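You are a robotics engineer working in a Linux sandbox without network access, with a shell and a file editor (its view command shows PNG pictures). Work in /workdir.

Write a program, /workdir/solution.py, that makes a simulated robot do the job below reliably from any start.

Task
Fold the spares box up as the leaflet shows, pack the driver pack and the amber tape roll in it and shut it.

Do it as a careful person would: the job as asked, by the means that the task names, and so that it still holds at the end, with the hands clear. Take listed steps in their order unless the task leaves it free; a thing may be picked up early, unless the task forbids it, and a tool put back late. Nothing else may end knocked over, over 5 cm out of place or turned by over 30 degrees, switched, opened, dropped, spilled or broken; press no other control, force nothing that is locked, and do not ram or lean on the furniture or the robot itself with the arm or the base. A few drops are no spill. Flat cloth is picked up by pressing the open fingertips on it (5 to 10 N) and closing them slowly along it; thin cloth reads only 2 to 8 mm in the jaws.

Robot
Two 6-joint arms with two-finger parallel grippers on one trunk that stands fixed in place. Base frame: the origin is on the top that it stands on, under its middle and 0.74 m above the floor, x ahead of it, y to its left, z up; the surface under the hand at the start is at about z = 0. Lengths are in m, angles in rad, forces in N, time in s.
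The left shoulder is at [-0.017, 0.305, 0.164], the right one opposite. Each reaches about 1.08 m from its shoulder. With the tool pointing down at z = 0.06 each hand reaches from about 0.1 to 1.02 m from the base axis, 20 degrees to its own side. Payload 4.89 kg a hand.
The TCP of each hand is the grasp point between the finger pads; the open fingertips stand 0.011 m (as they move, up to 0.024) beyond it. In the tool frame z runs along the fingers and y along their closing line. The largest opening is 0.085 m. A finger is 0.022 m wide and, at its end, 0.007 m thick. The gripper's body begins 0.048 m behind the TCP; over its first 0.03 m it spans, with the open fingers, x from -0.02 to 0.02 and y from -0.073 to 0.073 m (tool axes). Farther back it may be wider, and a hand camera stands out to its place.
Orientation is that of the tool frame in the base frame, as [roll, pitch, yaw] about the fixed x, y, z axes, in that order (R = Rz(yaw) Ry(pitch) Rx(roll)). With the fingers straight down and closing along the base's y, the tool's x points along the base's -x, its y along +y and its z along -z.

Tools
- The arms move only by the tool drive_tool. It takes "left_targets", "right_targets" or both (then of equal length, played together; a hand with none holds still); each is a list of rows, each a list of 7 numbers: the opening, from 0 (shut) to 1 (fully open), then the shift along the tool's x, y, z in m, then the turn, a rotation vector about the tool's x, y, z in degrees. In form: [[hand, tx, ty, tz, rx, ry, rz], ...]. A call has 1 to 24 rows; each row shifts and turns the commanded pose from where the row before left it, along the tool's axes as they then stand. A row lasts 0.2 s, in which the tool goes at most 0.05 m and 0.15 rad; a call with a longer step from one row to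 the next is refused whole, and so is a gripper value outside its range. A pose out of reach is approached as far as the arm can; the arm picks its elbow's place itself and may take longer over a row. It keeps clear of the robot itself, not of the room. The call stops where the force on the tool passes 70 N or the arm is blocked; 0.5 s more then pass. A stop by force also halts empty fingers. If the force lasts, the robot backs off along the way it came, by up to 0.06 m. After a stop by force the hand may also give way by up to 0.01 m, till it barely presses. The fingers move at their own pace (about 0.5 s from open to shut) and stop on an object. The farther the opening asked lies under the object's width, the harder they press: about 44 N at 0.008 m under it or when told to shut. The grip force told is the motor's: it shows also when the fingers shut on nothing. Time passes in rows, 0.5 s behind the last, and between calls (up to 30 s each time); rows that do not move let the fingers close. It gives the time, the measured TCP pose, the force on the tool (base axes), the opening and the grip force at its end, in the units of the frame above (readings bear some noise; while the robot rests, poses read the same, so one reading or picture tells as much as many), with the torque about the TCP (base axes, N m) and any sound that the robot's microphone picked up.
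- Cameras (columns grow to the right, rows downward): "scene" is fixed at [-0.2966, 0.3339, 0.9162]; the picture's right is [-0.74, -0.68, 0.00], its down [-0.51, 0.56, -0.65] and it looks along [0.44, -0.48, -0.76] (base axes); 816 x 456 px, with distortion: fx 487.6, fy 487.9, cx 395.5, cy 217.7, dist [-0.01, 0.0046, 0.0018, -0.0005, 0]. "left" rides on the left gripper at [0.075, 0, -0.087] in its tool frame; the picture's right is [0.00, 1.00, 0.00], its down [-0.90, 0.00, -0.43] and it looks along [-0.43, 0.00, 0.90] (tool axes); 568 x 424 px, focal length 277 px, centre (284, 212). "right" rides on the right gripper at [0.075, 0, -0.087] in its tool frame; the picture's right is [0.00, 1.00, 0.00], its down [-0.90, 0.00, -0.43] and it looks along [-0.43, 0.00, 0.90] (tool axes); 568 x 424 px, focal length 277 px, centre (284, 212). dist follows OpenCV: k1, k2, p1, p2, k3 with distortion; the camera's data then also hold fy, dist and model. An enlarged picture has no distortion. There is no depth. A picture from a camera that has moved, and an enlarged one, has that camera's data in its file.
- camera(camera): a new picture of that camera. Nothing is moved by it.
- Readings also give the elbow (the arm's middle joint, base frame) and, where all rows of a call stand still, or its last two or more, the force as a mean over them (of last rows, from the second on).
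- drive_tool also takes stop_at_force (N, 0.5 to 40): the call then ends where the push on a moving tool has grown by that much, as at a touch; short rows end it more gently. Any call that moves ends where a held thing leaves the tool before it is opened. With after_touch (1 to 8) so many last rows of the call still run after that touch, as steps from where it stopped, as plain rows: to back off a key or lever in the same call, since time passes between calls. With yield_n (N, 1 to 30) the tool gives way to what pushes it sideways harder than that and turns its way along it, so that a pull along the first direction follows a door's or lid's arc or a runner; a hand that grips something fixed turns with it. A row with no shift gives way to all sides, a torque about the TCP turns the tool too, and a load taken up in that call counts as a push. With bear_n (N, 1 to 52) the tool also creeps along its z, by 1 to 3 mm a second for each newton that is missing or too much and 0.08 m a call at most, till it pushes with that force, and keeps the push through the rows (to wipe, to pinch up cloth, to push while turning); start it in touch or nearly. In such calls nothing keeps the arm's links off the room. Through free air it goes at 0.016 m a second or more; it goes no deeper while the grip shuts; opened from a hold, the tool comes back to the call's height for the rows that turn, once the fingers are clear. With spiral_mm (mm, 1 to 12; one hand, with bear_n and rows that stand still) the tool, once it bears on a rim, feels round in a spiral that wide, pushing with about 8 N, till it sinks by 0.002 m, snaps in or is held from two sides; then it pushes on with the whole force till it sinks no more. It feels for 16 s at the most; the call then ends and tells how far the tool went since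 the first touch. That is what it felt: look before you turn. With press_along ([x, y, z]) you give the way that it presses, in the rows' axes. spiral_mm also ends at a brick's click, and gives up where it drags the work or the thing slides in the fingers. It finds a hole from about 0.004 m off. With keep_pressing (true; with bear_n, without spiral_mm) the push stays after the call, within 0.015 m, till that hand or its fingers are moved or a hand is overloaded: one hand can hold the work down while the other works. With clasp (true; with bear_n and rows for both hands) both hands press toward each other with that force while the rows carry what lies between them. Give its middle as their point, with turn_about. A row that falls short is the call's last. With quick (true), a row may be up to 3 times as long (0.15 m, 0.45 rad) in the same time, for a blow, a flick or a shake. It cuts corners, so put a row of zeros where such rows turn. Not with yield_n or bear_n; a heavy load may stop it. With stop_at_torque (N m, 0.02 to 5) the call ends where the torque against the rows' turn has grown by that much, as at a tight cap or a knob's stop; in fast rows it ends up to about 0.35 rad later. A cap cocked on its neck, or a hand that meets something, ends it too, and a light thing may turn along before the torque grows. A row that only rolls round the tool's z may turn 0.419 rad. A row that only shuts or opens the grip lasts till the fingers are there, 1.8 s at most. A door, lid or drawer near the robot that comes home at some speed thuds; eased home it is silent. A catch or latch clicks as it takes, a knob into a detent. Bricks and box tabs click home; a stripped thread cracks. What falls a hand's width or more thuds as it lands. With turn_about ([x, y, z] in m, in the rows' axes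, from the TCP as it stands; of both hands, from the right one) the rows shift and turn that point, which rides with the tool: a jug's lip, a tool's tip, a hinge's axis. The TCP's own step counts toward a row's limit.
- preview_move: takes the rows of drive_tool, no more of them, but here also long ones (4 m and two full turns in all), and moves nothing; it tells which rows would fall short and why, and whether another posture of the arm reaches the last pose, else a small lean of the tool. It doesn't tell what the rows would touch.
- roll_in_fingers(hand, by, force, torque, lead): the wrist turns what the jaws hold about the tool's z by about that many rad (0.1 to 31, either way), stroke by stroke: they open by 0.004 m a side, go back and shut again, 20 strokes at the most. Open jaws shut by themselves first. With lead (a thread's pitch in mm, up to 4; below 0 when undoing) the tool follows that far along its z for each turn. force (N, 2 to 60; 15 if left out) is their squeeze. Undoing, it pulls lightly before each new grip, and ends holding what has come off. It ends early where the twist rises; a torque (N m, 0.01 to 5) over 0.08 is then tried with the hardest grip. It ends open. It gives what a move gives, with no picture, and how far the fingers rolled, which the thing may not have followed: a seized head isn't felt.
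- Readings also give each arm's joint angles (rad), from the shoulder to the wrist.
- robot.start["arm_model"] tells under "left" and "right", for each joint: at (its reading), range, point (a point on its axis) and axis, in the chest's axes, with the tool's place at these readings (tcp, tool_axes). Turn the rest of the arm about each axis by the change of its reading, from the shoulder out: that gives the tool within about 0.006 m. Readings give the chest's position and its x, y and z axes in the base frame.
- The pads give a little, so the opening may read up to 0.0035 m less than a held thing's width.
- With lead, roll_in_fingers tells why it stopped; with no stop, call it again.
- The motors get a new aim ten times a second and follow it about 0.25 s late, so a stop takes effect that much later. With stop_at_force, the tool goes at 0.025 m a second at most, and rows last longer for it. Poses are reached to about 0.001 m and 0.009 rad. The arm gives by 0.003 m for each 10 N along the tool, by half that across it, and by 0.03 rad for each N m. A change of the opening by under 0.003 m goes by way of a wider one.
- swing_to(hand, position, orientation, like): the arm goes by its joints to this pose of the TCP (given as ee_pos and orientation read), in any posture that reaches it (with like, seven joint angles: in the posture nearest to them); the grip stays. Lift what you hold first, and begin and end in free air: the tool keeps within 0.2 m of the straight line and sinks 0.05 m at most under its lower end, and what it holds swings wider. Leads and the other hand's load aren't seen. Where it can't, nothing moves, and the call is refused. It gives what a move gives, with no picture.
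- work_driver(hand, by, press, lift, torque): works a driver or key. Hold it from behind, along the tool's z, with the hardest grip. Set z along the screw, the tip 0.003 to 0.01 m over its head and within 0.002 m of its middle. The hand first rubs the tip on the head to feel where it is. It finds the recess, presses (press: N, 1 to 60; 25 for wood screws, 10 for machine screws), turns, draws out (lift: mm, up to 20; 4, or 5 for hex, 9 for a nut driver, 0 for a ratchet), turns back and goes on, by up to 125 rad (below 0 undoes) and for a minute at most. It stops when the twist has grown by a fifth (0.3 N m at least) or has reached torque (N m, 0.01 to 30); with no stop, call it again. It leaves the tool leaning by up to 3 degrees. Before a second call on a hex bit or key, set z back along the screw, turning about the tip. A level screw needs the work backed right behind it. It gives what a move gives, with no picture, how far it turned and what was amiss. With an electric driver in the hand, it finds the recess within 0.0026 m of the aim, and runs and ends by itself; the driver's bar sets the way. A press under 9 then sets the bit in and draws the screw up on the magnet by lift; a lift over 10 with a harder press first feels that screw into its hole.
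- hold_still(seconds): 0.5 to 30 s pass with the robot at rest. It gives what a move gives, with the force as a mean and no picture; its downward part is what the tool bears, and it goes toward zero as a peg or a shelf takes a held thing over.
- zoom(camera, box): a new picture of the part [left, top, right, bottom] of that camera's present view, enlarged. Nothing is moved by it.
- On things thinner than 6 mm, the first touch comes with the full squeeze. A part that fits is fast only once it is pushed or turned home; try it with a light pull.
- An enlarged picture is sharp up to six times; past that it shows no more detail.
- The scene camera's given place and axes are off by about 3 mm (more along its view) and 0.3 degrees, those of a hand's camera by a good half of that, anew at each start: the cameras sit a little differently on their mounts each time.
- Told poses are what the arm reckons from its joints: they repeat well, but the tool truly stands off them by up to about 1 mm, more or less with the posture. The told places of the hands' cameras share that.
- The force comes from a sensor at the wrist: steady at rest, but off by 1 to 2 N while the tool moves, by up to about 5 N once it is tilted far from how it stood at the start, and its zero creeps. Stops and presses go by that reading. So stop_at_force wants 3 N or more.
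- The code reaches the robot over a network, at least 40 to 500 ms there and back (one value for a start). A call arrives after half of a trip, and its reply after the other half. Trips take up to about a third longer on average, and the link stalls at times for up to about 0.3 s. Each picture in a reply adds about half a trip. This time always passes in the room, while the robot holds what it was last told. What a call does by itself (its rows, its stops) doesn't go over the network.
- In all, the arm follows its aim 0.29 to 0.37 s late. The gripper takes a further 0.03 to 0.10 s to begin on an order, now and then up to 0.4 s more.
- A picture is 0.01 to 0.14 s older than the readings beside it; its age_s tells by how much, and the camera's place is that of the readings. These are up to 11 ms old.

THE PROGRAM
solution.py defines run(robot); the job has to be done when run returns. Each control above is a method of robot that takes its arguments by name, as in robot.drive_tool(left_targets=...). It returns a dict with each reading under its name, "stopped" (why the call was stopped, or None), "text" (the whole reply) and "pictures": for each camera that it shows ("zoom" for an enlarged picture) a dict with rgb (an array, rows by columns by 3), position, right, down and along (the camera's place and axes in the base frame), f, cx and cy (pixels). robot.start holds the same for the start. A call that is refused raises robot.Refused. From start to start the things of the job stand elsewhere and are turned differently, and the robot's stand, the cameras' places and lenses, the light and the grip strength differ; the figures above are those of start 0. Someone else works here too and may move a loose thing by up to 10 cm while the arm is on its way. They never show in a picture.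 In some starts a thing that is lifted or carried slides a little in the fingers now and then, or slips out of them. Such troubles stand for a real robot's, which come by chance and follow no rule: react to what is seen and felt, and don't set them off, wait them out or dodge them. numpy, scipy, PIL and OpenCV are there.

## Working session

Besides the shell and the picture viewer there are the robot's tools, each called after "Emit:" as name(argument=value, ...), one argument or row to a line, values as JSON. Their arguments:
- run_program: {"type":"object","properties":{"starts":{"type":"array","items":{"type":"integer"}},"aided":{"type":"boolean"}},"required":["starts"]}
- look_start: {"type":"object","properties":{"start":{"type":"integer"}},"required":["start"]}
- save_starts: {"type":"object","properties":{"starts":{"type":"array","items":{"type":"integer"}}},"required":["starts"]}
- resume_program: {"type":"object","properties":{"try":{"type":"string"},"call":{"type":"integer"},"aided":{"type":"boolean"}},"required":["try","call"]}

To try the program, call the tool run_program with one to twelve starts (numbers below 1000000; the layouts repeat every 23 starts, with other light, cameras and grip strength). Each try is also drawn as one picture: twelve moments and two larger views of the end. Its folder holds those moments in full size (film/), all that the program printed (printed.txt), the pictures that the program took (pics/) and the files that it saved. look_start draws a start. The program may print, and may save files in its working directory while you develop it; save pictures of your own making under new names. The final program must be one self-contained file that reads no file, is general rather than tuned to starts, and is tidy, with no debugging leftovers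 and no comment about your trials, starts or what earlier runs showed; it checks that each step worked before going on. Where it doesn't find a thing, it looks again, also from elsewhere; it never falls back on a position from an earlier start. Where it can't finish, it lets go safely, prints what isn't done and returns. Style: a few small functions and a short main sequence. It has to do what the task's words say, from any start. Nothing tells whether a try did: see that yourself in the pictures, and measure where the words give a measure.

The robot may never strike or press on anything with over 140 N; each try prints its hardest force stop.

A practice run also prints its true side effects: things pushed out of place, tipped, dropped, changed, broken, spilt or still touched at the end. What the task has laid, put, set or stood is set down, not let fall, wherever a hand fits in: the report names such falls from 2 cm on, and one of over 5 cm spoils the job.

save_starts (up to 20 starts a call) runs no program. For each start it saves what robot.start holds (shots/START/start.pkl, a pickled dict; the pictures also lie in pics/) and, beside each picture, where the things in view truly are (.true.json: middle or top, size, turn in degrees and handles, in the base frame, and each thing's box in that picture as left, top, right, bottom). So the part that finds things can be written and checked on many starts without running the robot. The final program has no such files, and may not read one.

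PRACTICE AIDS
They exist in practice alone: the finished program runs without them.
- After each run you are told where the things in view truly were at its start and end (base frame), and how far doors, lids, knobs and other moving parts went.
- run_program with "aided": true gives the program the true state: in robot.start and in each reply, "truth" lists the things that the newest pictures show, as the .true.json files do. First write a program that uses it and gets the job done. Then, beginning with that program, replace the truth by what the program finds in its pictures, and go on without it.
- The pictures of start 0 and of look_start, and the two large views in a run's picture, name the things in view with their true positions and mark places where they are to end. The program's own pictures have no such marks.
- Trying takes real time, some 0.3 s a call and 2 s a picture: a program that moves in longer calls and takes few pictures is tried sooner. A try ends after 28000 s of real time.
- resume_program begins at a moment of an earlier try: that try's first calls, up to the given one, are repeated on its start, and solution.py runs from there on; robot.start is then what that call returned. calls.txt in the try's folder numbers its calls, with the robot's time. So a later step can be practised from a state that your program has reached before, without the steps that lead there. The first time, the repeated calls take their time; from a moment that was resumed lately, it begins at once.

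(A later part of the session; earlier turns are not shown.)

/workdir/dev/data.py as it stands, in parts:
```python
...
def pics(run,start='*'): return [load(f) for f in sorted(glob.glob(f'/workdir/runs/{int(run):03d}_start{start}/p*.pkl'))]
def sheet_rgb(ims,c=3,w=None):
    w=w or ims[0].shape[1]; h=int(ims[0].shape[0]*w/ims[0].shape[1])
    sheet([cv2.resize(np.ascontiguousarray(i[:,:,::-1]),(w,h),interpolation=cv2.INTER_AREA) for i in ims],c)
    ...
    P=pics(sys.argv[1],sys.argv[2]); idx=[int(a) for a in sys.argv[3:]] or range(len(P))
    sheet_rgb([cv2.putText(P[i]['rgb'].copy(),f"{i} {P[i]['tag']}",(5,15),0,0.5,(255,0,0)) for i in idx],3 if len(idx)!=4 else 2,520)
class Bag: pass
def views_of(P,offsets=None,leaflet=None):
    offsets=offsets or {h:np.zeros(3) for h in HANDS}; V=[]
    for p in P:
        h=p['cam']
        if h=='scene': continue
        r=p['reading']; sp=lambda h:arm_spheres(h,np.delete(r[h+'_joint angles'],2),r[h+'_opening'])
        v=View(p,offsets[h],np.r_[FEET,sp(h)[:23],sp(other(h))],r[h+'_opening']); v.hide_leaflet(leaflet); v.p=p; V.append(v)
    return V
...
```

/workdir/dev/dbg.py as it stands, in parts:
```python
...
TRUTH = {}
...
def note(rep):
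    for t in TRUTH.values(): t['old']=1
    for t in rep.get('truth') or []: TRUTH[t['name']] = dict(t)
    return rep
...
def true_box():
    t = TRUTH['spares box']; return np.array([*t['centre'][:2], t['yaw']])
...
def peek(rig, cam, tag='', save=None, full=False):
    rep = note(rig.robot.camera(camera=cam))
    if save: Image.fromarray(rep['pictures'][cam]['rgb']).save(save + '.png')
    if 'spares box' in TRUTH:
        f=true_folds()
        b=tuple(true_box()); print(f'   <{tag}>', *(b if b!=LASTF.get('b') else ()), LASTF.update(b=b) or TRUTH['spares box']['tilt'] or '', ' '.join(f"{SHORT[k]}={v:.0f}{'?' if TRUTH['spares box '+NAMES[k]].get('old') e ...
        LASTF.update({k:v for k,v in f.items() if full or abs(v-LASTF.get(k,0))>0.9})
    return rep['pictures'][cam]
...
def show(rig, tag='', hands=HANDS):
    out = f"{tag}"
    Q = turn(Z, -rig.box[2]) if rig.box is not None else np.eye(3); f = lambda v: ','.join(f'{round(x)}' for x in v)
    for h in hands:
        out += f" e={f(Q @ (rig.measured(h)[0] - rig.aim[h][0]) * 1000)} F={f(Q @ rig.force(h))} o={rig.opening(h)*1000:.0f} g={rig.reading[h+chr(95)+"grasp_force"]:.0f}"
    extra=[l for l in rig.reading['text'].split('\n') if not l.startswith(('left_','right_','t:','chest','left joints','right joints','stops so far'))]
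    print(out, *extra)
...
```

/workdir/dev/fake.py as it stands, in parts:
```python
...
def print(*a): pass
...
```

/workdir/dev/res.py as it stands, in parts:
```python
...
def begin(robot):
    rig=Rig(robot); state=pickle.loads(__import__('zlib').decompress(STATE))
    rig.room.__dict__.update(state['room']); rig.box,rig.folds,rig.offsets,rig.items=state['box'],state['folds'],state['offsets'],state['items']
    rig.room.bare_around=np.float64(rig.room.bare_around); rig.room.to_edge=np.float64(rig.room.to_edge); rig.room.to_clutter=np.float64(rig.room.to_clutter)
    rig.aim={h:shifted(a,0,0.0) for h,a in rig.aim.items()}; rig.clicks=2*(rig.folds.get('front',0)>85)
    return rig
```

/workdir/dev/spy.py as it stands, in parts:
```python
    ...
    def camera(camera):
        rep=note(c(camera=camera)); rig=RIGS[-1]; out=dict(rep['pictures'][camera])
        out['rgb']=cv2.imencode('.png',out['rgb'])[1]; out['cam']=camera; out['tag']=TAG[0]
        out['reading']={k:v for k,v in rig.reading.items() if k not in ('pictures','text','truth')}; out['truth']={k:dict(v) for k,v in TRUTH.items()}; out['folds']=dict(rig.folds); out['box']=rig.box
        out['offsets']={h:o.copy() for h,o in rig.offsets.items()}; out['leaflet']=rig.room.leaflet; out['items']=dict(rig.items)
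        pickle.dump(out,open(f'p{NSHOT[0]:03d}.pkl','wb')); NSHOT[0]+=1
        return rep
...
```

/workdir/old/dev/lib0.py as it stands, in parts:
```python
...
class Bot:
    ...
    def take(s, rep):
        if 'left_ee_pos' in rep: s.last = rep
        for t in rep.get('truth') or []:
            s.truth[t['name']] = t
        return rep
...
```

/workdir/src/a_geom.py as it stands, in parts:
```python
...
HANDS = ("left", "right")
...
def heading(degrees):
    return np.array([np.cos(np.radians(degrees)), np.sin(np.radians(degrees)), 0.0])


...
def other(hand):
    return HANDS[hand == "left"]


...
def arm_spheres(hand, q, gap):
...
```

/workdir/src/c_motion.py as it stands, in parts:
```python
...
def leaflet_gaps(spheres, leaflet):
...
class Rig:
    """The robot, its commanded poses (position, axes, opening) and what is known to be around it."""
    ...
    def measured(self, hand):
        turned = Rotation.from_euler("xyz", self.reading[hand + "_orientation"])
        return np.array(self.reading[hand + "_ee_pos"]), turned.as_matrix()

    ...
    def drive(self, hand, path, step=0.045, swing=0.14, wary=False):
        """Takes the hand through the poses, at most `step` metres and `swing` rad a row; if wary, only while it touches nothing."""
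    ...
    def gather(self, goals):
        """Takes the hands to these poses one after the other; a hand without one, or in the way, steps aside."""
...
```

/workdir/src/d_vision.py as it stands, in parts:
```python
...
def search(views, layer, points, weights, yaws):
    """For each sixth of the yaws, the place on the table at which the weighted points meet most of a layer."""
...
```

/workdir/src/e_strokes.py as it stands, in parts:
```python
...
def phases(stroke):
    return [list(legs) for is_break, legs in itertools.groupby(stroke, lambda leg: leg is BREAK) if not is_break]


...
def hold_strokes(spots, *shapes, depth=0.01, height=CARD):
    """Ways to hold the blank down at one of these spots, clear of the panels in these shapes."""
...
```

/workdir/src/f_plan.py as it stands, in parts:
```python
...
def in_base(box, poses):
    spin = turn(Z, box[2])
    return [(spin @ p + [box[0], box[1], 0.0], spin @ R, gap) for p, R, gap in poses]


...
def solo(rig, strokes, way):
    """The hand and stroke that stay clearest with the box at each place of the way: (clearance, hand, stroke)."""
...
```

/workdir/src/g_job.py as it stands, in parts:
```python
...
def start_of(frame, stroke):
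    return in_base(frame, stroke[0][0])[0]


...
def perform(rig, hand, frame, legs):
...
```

View /workdir/tmp/a.png

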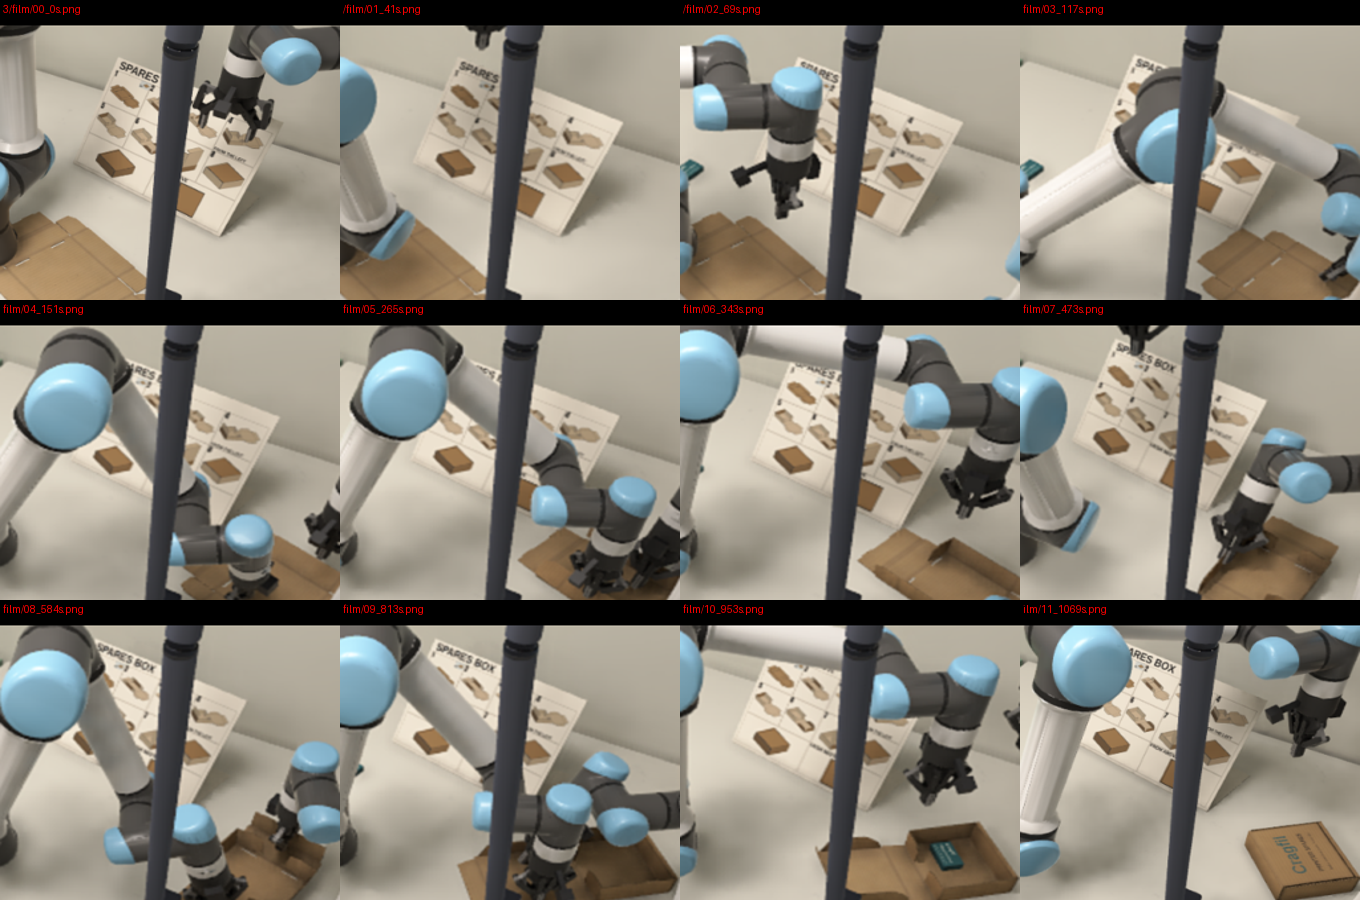

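```bash
cd /workdir && awk '$2>340 && $2<490 {printf "%s:%d:%s ", $1,$2,substr($4,1,1)}' runs/114_start83/calls.txt; cat > dev/t3.py <<'E'

def _run(robot):
    rig=Rig(robot); rep=note(robot.camera(camera='scene')); Image.fromarray(rep['pictures']['scene']['rgb']).save('s.png')
    print(TRUTH['box leaflet']['centre'],TRUTH['box leaflet']['yaw'],TRUTH['box leaflet']['tilt'],[rig.measured(h)[0] for h in HANDS])
E
dev/b spy t3
```

```text
125:340:d 126:343:d 127:344:h 128:344:c 129:345:c 130:348:d 131:350:d 132:351:h 133:351:c 134:351:c 135:353:d 136:356:d 137:358:d 138:361:d 139:374:h 140:377:d 141:378:d 142:380:d 143:382:d 144:383:d 145:385:d 146:387:d 147:389:h 148:389:c 149:389:c 150:392:d 151:394:d 152:395:h 153:395:c 154:396:c 155:397:d 156:401:d 157:402:d 158:406:d 159:418:h 160:421:d 161:423:d 162:424:d 163:426:d 164:427:d 165:429:d 166:431:d 167:432:h 168:432:c 169:433:c 170:447:d 171:451:d 172:456:d 173:457:h 174:458:c 175:458:c 176:460:d 177:461:d 178:467:d 179:473:d 180:474:d 181:476:d 182:481:d 183:485:d 184:486:h 185:486:c 186:486:c 187:489:d 
```

```bash
cd /workdir && dev/at 114 83 slide 2; cat dev/st.py; cd dev; cat > v9.py <<'E'
from data import *
P=pics(114,83)
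L=P[30]['leaflet']
for i in range(10,42,2):
    r=P[i]['reading']; print(i,r['t'],P[i]['tag'],*[(np.array(r[h+'_ee_pos']),round(float(leaflet_gaps(arm_spheres(h,np.delete(r[h+'_joint angles'],2),0),L)),3)) for h in HANDS])
sheet_rgb([cv2.putText(P[i]['rgb'].copy(),f"{i} {P[i]['tag']}",(5,15),0,0.5,(255,0,0)) for i in range(26,38)],4,390)
E
python3 v9.py
```

```text
169 433.2 s camera slide [  0.267  -0.163 163.   ] {'side-': 86, 'side+': 84, 'front ear-': 82, 'front ear+': 82, 'back ear-': 88}
"""st.py run start pic -> dev/state.py, from the true state at that picture; prints the call number"""
import sys,pickle,zlib,glob,numpy as np
from data import truth,PACK,ROLL,local
d=glob.glob(f'/workdir/runs/{int(sys.argv[1]):03d}_start{sys.argv[2]}')[0]; n=int(sys.argv[3])
room,_,_,off=pickle.load(open(d+'/room.pkl','rb')); p=pickle.load(open(f'{d}/p{n:03d}.pkl','rb')); q=pickle.load(open(f'{d}/p{n+1:03d}.pkl','rb')); T=truth(p)
from scipy import ndimage
if 'bare' in room: room['bare_around']=0.005*ndimage.distance_transform_edt(room.pop('bare')&(room['to_edge']>0.04))+0.04
for k in ('to_edge','to_clutter','bare_around'): room[k]=np.float16(np.minimum(room[k],0.3).round(3 if k=='to_edge' else 2))
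items={k:v for k,v in ((PACK,T['pack']),(ROLL,T['roll'])) if v is not None} if p['truth'] else q['items']
S=dict(room=room,box=q['box'],folds=q['folds'],offsets=off,items=items)
open('/workdir/dev/state.py','w').write('\nSTATE=%r\n'%zlib.compress(pickle.dumps(S)))
print([l.strip()[:60] for l in open(d+'/calls.txt') if 'camera' in l][n],q['tag'],q['box'],{k:round(v) for k,v in q['folds'].items()})
10 73.2 survey (array([0.081, 0.16 , 0.25 ]), 0.29) (array([0.2 , 0.05, 0.36]), 0.302)
12 86.0 slide (array([0.112, 0.188, 0.113]), 0.272) (array([ 0.38, -0.3 ,  0.42]), 0.317)
14 126.8 slide (array([ 0.38, -0.05,  0.36]), 0.139) (array([ 0.26, -0.3 ,  0.25]), 0.314)
16 133.9 side- (array([ 0.194, -0.115,  0.112]), 0.207) (array([ 0.408, -0.225,  0.108]), 0.143)
18 197.9 side- (array([ 0.26, -0.12,  0.36]), 0.249) (array([ 0.26, -0.3 ,  0.25]), 0.314)
20 212.6 side+ (array([ 0.122, -0.099,  0.108]), 0.257) (array([ 0.332, -0.208,  0.112]), 0.151)
22 286.9 side+ (array([ 0.26 , -0.12 ,  0.249]), 0.184) (array([ 0.26, -0.3 ,  0.25]), 0.315)
24 300.1 front ear- (array([ 0.417, -0.084,  0.108]), 0.022) (array([ 0.26 , -0.281,  0.113]), 0.248)
26 344.4 front ear- (array([ 0.26 , -0.12 ,  0.249]), 0.184) (array([ 0.26, -0.3 ,  0.25]), 0.315)
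28 351.3 front ear+ (array([ 0.186, -0.026,  0.108]), 0.165) (array([ 0.259, -0.26 ,  0.113]), 0.217)
30 389.0 front ear+ (array([ 0.26 , -0.119,  0.25 ]), 0.185) (array([ 0.26, -0.3 ,  0.25]), 0.314)
32 395.5 back ear- (array([ 0.301, -0.053,  0.117]), 0.082) (array([ 0.346, -0.3  ,  0.108]), 0.232)
34 432.7 back ear- (array([ 0.26, -0.12,  0.25]), 0.184) (array([ 0.26, -0.3 ,  0.25]), 0.314)
36 457.9 slide (array([0.38, 0.3 , 0.42]), 0.213) (array([ 0.176, -0.167,  0.107]), 0.219)
38 486.3 slide (array([ 0.14 , -0.12 ,  0.251]), 0.29) (array([ 0.38, -0.09,  0.25]), 0.096)
40 492.9 back ear+ (array([0.178, 0.03 , 0.108]), 0.197) (array([ 0.41 , -0.147,  0.111]), 0.07)
```

View /workdir/tmp/a.png

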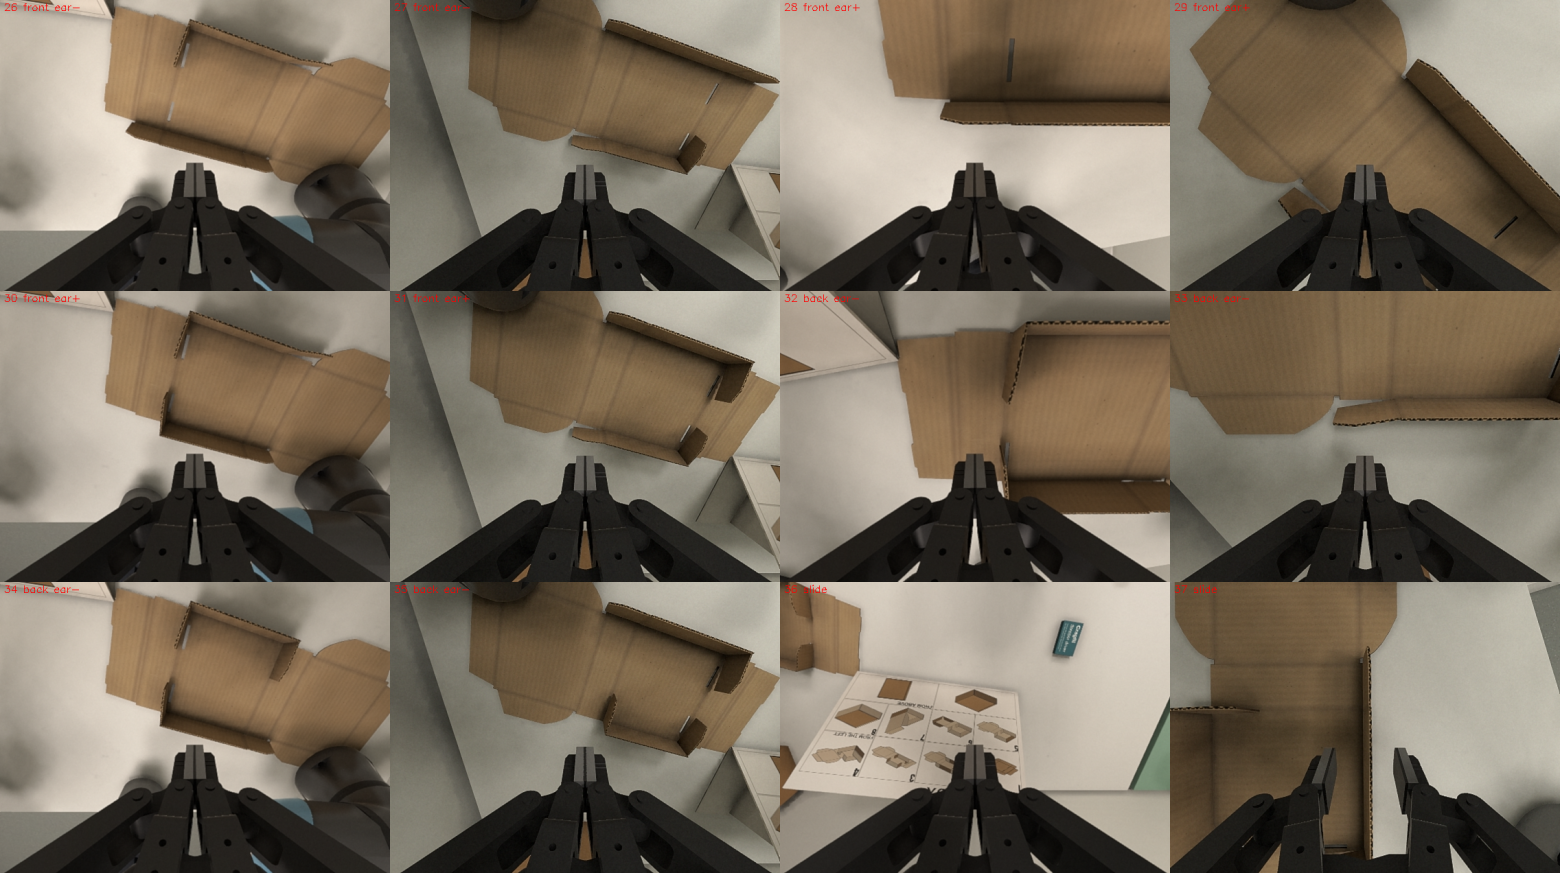

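```bash
cd /workdir && python3 - <<'E'
import glob,re,numpy as np
for d in sorted(glob.glob('runs/1[01][147]_*')+glob.glob('runs/09[78]_*')):
    t=open(d+'/log.txt').read()
    if '# side' not in t: continue
    t=t[:t.index('# side')]; cur=None;goal=None
    for l in t.split('\n'):
        if m:=re.search(r'<t=\d+ p\d+ (\S+),(\S+),(\S+) n',l):
            new=np.array([float(x) for x in m.groups()])
            if goal is not None:
                v=(goal-cur)[:2]; n=np.linalg.norm(v); e=(new-goal)[:2]
                print(d[5:],cur,'len %.0f dir %.0f along %.0f across %.0f yaw %.0f'%(1000*n,np.degrees(np.arctan2(v[1],v[0])),1000*e@v/n,1000*(v[0]*e[1]-v[1]*e[0])/n,new[2]-goal[2]))
            cur=new;goal=None
        if m:=re.search(r'<goal> \[(.*)\]',l): goal=np.array([float(x) for x in m[1].split()])
E
```

```text
097_start11 [ 8.90e-02 -2.02e-01  1.50e+02] len 37 dir 22 along -9 across 0 yaw -0
097_start12 [8.40e-02 1.56e-01 1.81e+02] len 62 dir 134 along -18 across 0 yaw 2
097_start12 [5.30e-02 1.88e-01 1.83e+02] len 20 dir 108 along -6 across -1 yaw 1
097_start24 [  0.02   -0.239 -17.   ] len 166 dir 17 along -24 across 1 yaw -0
097_start3 [ 1.80e-01 -8.00e-02  2.14e+02] len 55 dir -21 along -9 across 1 yaw -0
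097_start8 [ 9.30e-02 -1.56e-01  1.67e+02] len 254 dir 56 along -52 across -5 yaw -1
098_start1 [  0.018  -0.24  -17.   ] len 120 dir 16 along -18 across 1 yaw -0
098_start1 [  0.115  -0.21  -18.   ] len 30 dir 34 along -7 across 1 yaw -0
098_start23 [ 1.04e-01 -1.96e-01  2.03e+02] len 63 dir 133 along -15 across 0 yaw 1
098_start23 [ 7.10e-02 -1.61e-01  2.03e+02] len 23 dir 119 along -5 across -2 yaw 0
098_start28 [ 8.60e-02 -1.78e-01  2.02e+02] len 45 dir 127 along -11 across -0 yaw 1
098_start32 [2.28e-01 2.00e-03 1.55e+02] len 155 dir -93 along -28 across 1 yaw 4
098_start36 [ 3.20e-02 -1.64e-01  1.76e+02] len 344 dir 60 along -98 across 1 yaw -1
098_start36 [1.54e-01 5.00e-02 1.75e+02] len 98 dir 57 along -28 across -2 yaw 1
098_start44 [ 6.10e-02 -1.73e-01  2.03e+02] len 41 dir 112 along -8 across -2 yaw 0
107_start1 [ 1.80e-02 -2.40e-01  3.43e+02] len 165 dir 16 along -26 across -1 yaw 1
107_start28 [ 8.60e-02 -1.79e-01  2.02e+02] len 46 dir 126 along -11 across -1 yaw 1
107_start49 [ 1.81e-01 -8.20e-02  2.14e+02] len 38 dir -50 along -11 across -0 yaw 1
107_start53 [ 6.80e-02 -1.62e-01  1.80e+02] len 274 dir 68 along -76 across -10 yaw 1
107_start53 [1.50e-01 1.90e-02 1.82e+02] len 104 dir 82 along -18 across -4 yaw 2
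107_start60 [7.90e-02 2.30e-01 1.58e+02] len 471 dir -67 along -32 across 7 yaw -1
111_start69 [ 1.03e-01 -1.96e-01  2.03e+02] len 70 dir 129 along -15 across -1 yaw 0
111_start70 [ 2.10e-02 -2.39e-01  3.42e+02] len 117 dir 16 along -16 across 0 yaw 1
111_start72 [ 1.81e-01 -8.00e-02  2.14e+02] len 38 dir -53 along -9 across 1 yaw -0
111_start74 [ 8.60e-02 -1.80e-01  2.02e+02] len 47 dir 125 along -9 across -1 yaw -0
111_start76 [ 6.50e-02 -1.61e-01  1.81e+02] len 274 dir 68 along -49 across 1 yaw -2
111_start76 [1.50e-01 4.80e-02 1.79e+02] len 41 dir 56 along -6 across 1 yaw -0
111_start77 [ 9.20e-02 -1.57e-01  1.68e+02] len 273 dir 58 along -54 across -5 yaw -1
111_start78 [2.29e-01 2.00e-03 1.56e+02] len 156 dir -93 along -32 across 0 yaw 3
111_start80 [ 8.70e-02 -2.03e-01  1.50e+02] len 63 dir 25 along -13 across 2 yaw -2
114_start81 [8.40e-02 1.61e-01 1.81e+02] len 108 dir 4 along -24 across 3 yaw -4
114_start82 [ 3.30e-02 -1.66e-01  1.76e+02] len 345 dir 60 along -68 across 10 yaw -2
114_start82 [1.62e-01 8.00e-02 1.74e+02] len 80 dir 48 along -17 across -2 yaw -0
114_start83 [7.70e-02 2.33e-01 1.58e+02] len 474 dir -64 along -37 across -4 yaw 6
114_start90 [ 6.30e-02 -1.70e-01  2.03e+02] len 39 dir 116 along -8 across -1 yaw 0
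```

```bash
cd /workdir && dev/at 114 82 slide 2; cat > dev/t3.py <<'E'

def _run(robot):
    rig=begin(robot); k=1
    for step,depth in [(0.005,0.005),(0.015,0.005),(0.03,0.005),(0.002,0.005),(0.015,0.002),(0.015,0.009),(0.005,0.009),(0.005,0.002)]:
        k=-k; peek(rig,'scene'); peek(rig,'left'); rig.box=b=true_box(); way=[b,b+k*0.09*heading(60)]
        clear,hand,stroke=solo(rig,list(hold_strokes([(0,0.05)],{},depth=depth)),way)
        rig.gather({hand:start_of(b,stroke)}); take,let_go=phases(stroke); perform(rig,hand,b,take); show(rig,'on',[hand])
        rig.drive(hand,[in_base(f,take[-1][0])[-1] for f in way],step,0.06); show(rig,'end',[hand]); perform(rig,hand,way[-1],let_go); peek(rig,hand); peek(rig,other(hand))
        print('RESULT',step,depth,hand,round(np.degrees(np.arccos(-stroke[0][0][0][1][2,2]))),((true_box()-b)*[1,1,0])@heading(60)/(k*0.09),TRUTH['spares box'].get('old'))
E
dev/b spy state res t3
```

```text
81 186.1 s camera slide [  0.162   0.08  174.2  ] {}
```

Emit:
resume_program(
  try="114_start82",
  call=81,
  aided=true,
)

```text
start 82: the program ran to its end; ended at 320 s after 84 calls; force stops 1, the hardest at 70 N; side effects: none; picture: runs/115_start82/film.png
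truly, at the start (base frame, m): spares box middle [0.034, -0.165, 0.002], turned 176.0 degrees; driver pack middle [0.269, 0.199, 0.009], turned -49.0 degrees; spares box inside top [0.034, -0.167, 0.003], turned 176.0 degrees; amber tape roll middle [0.297, -0.029, 0.008], turned 121.0 degrees; box leaflet middle [0.497, -0.135, 0.133], turned -79.0 degrees; motor carton middle [0.63, -0.74, 0.06], turned -94.0 degrees
truly, at the end (base frame, m): spares box middle [0.17, 0.076, 0.002], turned 174.0 degrees; driver pack middle [0.497, 0.382, 0.009], turned -49.0 degrees; spares box inside top [0.17, 0.075, 0.003], turned 174.0 degrees; amber tape roll middle [0.359, -0.46, 0.008], turned 130.0 degrees; spares box left side middle [0.282, 0.065, 0.002], turned to 0.6 degrees (shut 90.0, open 0.0); spares box back wall middle [0.16, -0.03, 0.002], turned to -0.0 degrees (shut 90.0, open 0.0); spares box left back ear middle [0.271, -0.041, 0.002], turned to 0.9 degrees (shut 90.0, open 0.0); spares box front wall middle [0.18, 0.183, 0.002], turned to 0.1 degrees (shut 90.0, open 0.0); spares box right side middle [0.058, 0.087, 0.002], turned to 0.5 degrees (shut 90.0, open 0.0); spares box left front ear middle [0.292, 0.172, 0.002], turned to 0.4 degrees (shut 90.0, open 0.0); spares box wall top middle [0.183, 0.212, 0.002], turned to -0.0 degrees (shut 90.0, open 0.0); spares box right back ear middle [0.048, -0.019, 0.002], turned to 0.5 degrees (shut 90.0, open 0.0); spares box lid middle [0.15, -0.132, 0.002], turned to 0.0 degrees (shut 90.0, open 0.0); spares box inner wall middle [0.186, 0.24, 0.002], turned to -0.1 degrees (shut 90.0, open 0.0); spares box left lid wing middle [0.251, -0.145, 0.002], turned to 0.2 degrees (shut 90.0, open 0.0); spares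 box right front ear middle [0.069, 0.194, 0.002], turned to 0.5 degrees (shut 90.0, open 0.0)
truly, parts that move: spares box left back ear turns from 90 (shut) to 0 (open) degrees: 0 at the start, 0 to 1 on the way, 0.9 at the end; spares box left side turns from 90 (shut) to 0 (open) degrees: 0 at the start, 0 to 0.6 on the way, 0.6 at the end; spares box back wall turns from 90 (shut) to 0 (open) degrees: -0 at the start, -0 to 0.2 on the way, -0 at the end; spares box left lid wing turns from 90 (shut) to 0 (open) degrees: 0 at the start, 0 to 0.2 on the way, 0.2 at the end; spares box left front ear turns from 90 (shut) to 0 (open) degrees: -0 at the start, -0 to 0.4 on the way, 0.4 at the end; spares box lid turns from 90 (shut) to 0 (open) degrees: 0 at the start, -0.2 to 0 on the way, 0 at the end; spares box right back ear turns from 90 (shut) to 0 (open) degrees: 0 at the start, 0 to 0.5 on the way, 0.5 at the end; spares box right side turns from 90 (shut) to 0 (open) degrees: 0 at the start, 0 to 0.5 on the way, 0.5 at the end
```

```bash
cd /workdir && grep -v "<>" $(ls -d runs/* | tail -1)/log.txt | cut -c1-150
```

```text
on e=0,0,5 F=5,-4,20 o=0 g=14
end e=-2,-1,5 F=-2,-8,18 o=0 g=14
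RESULT 0.005 0.005 left 22 0.9150425452497734 None
on e=0,0,5 F=4,-5,19 o=0 g=14
end e=0,2,5 F=3,6,17 o=0 g=14
RESULT 0.015 0.005 left 22 0.7829058247451813 None
on e=0,0,5 F=4,-4,20 o=0 g=14
end e=-2,-1,5 F=-3,-7,19 o=0 g=14
RESULT 0.03 0.005 left 22 0.711082473465873 None
on e=0,0,5 F=4,-5,19 o=0 g=15
end e=0,3,5 F=4,6,19 o=0 g=14
RESULT 0.002 0.005 left 22 0.9069086473878968 None
on e=0,0,3 F=3,-1,9 o=0 g=14
end e=-1,0,2 F=-2,-4,10 o=0 g=14
RESULT 0.015 0.002 left 22 0.6766594044508362 None
on e=0,0,9 F=5,-4,28 o=0 g=14
    ! t=278 left stopped in row 4 (left hand): the force on the tool passed its limit a [ 0.1404 -0.0101  0.0296]
end e=-1,5,9 F=5,9,30 o=0 g=14
RESULT 0.015 0.009 left 22 0.8821080828593536 None
on e=0,1,9 F=7,-5,31 o=0 g=14
end e=-3,-1,9 F=-3,-9,27 o=0 g=14
RESULT 0.005 0.009 left 22 0.9853772899044642 None
on e=0,0,2 F=2,-2,9 o=0 g=14
end e=0,2,3 F=2,2,8 o=0 g=14
RESULT 0.005 0.002 left 22 0.7181266356460458 None
end t 318.9 cpu 2
```

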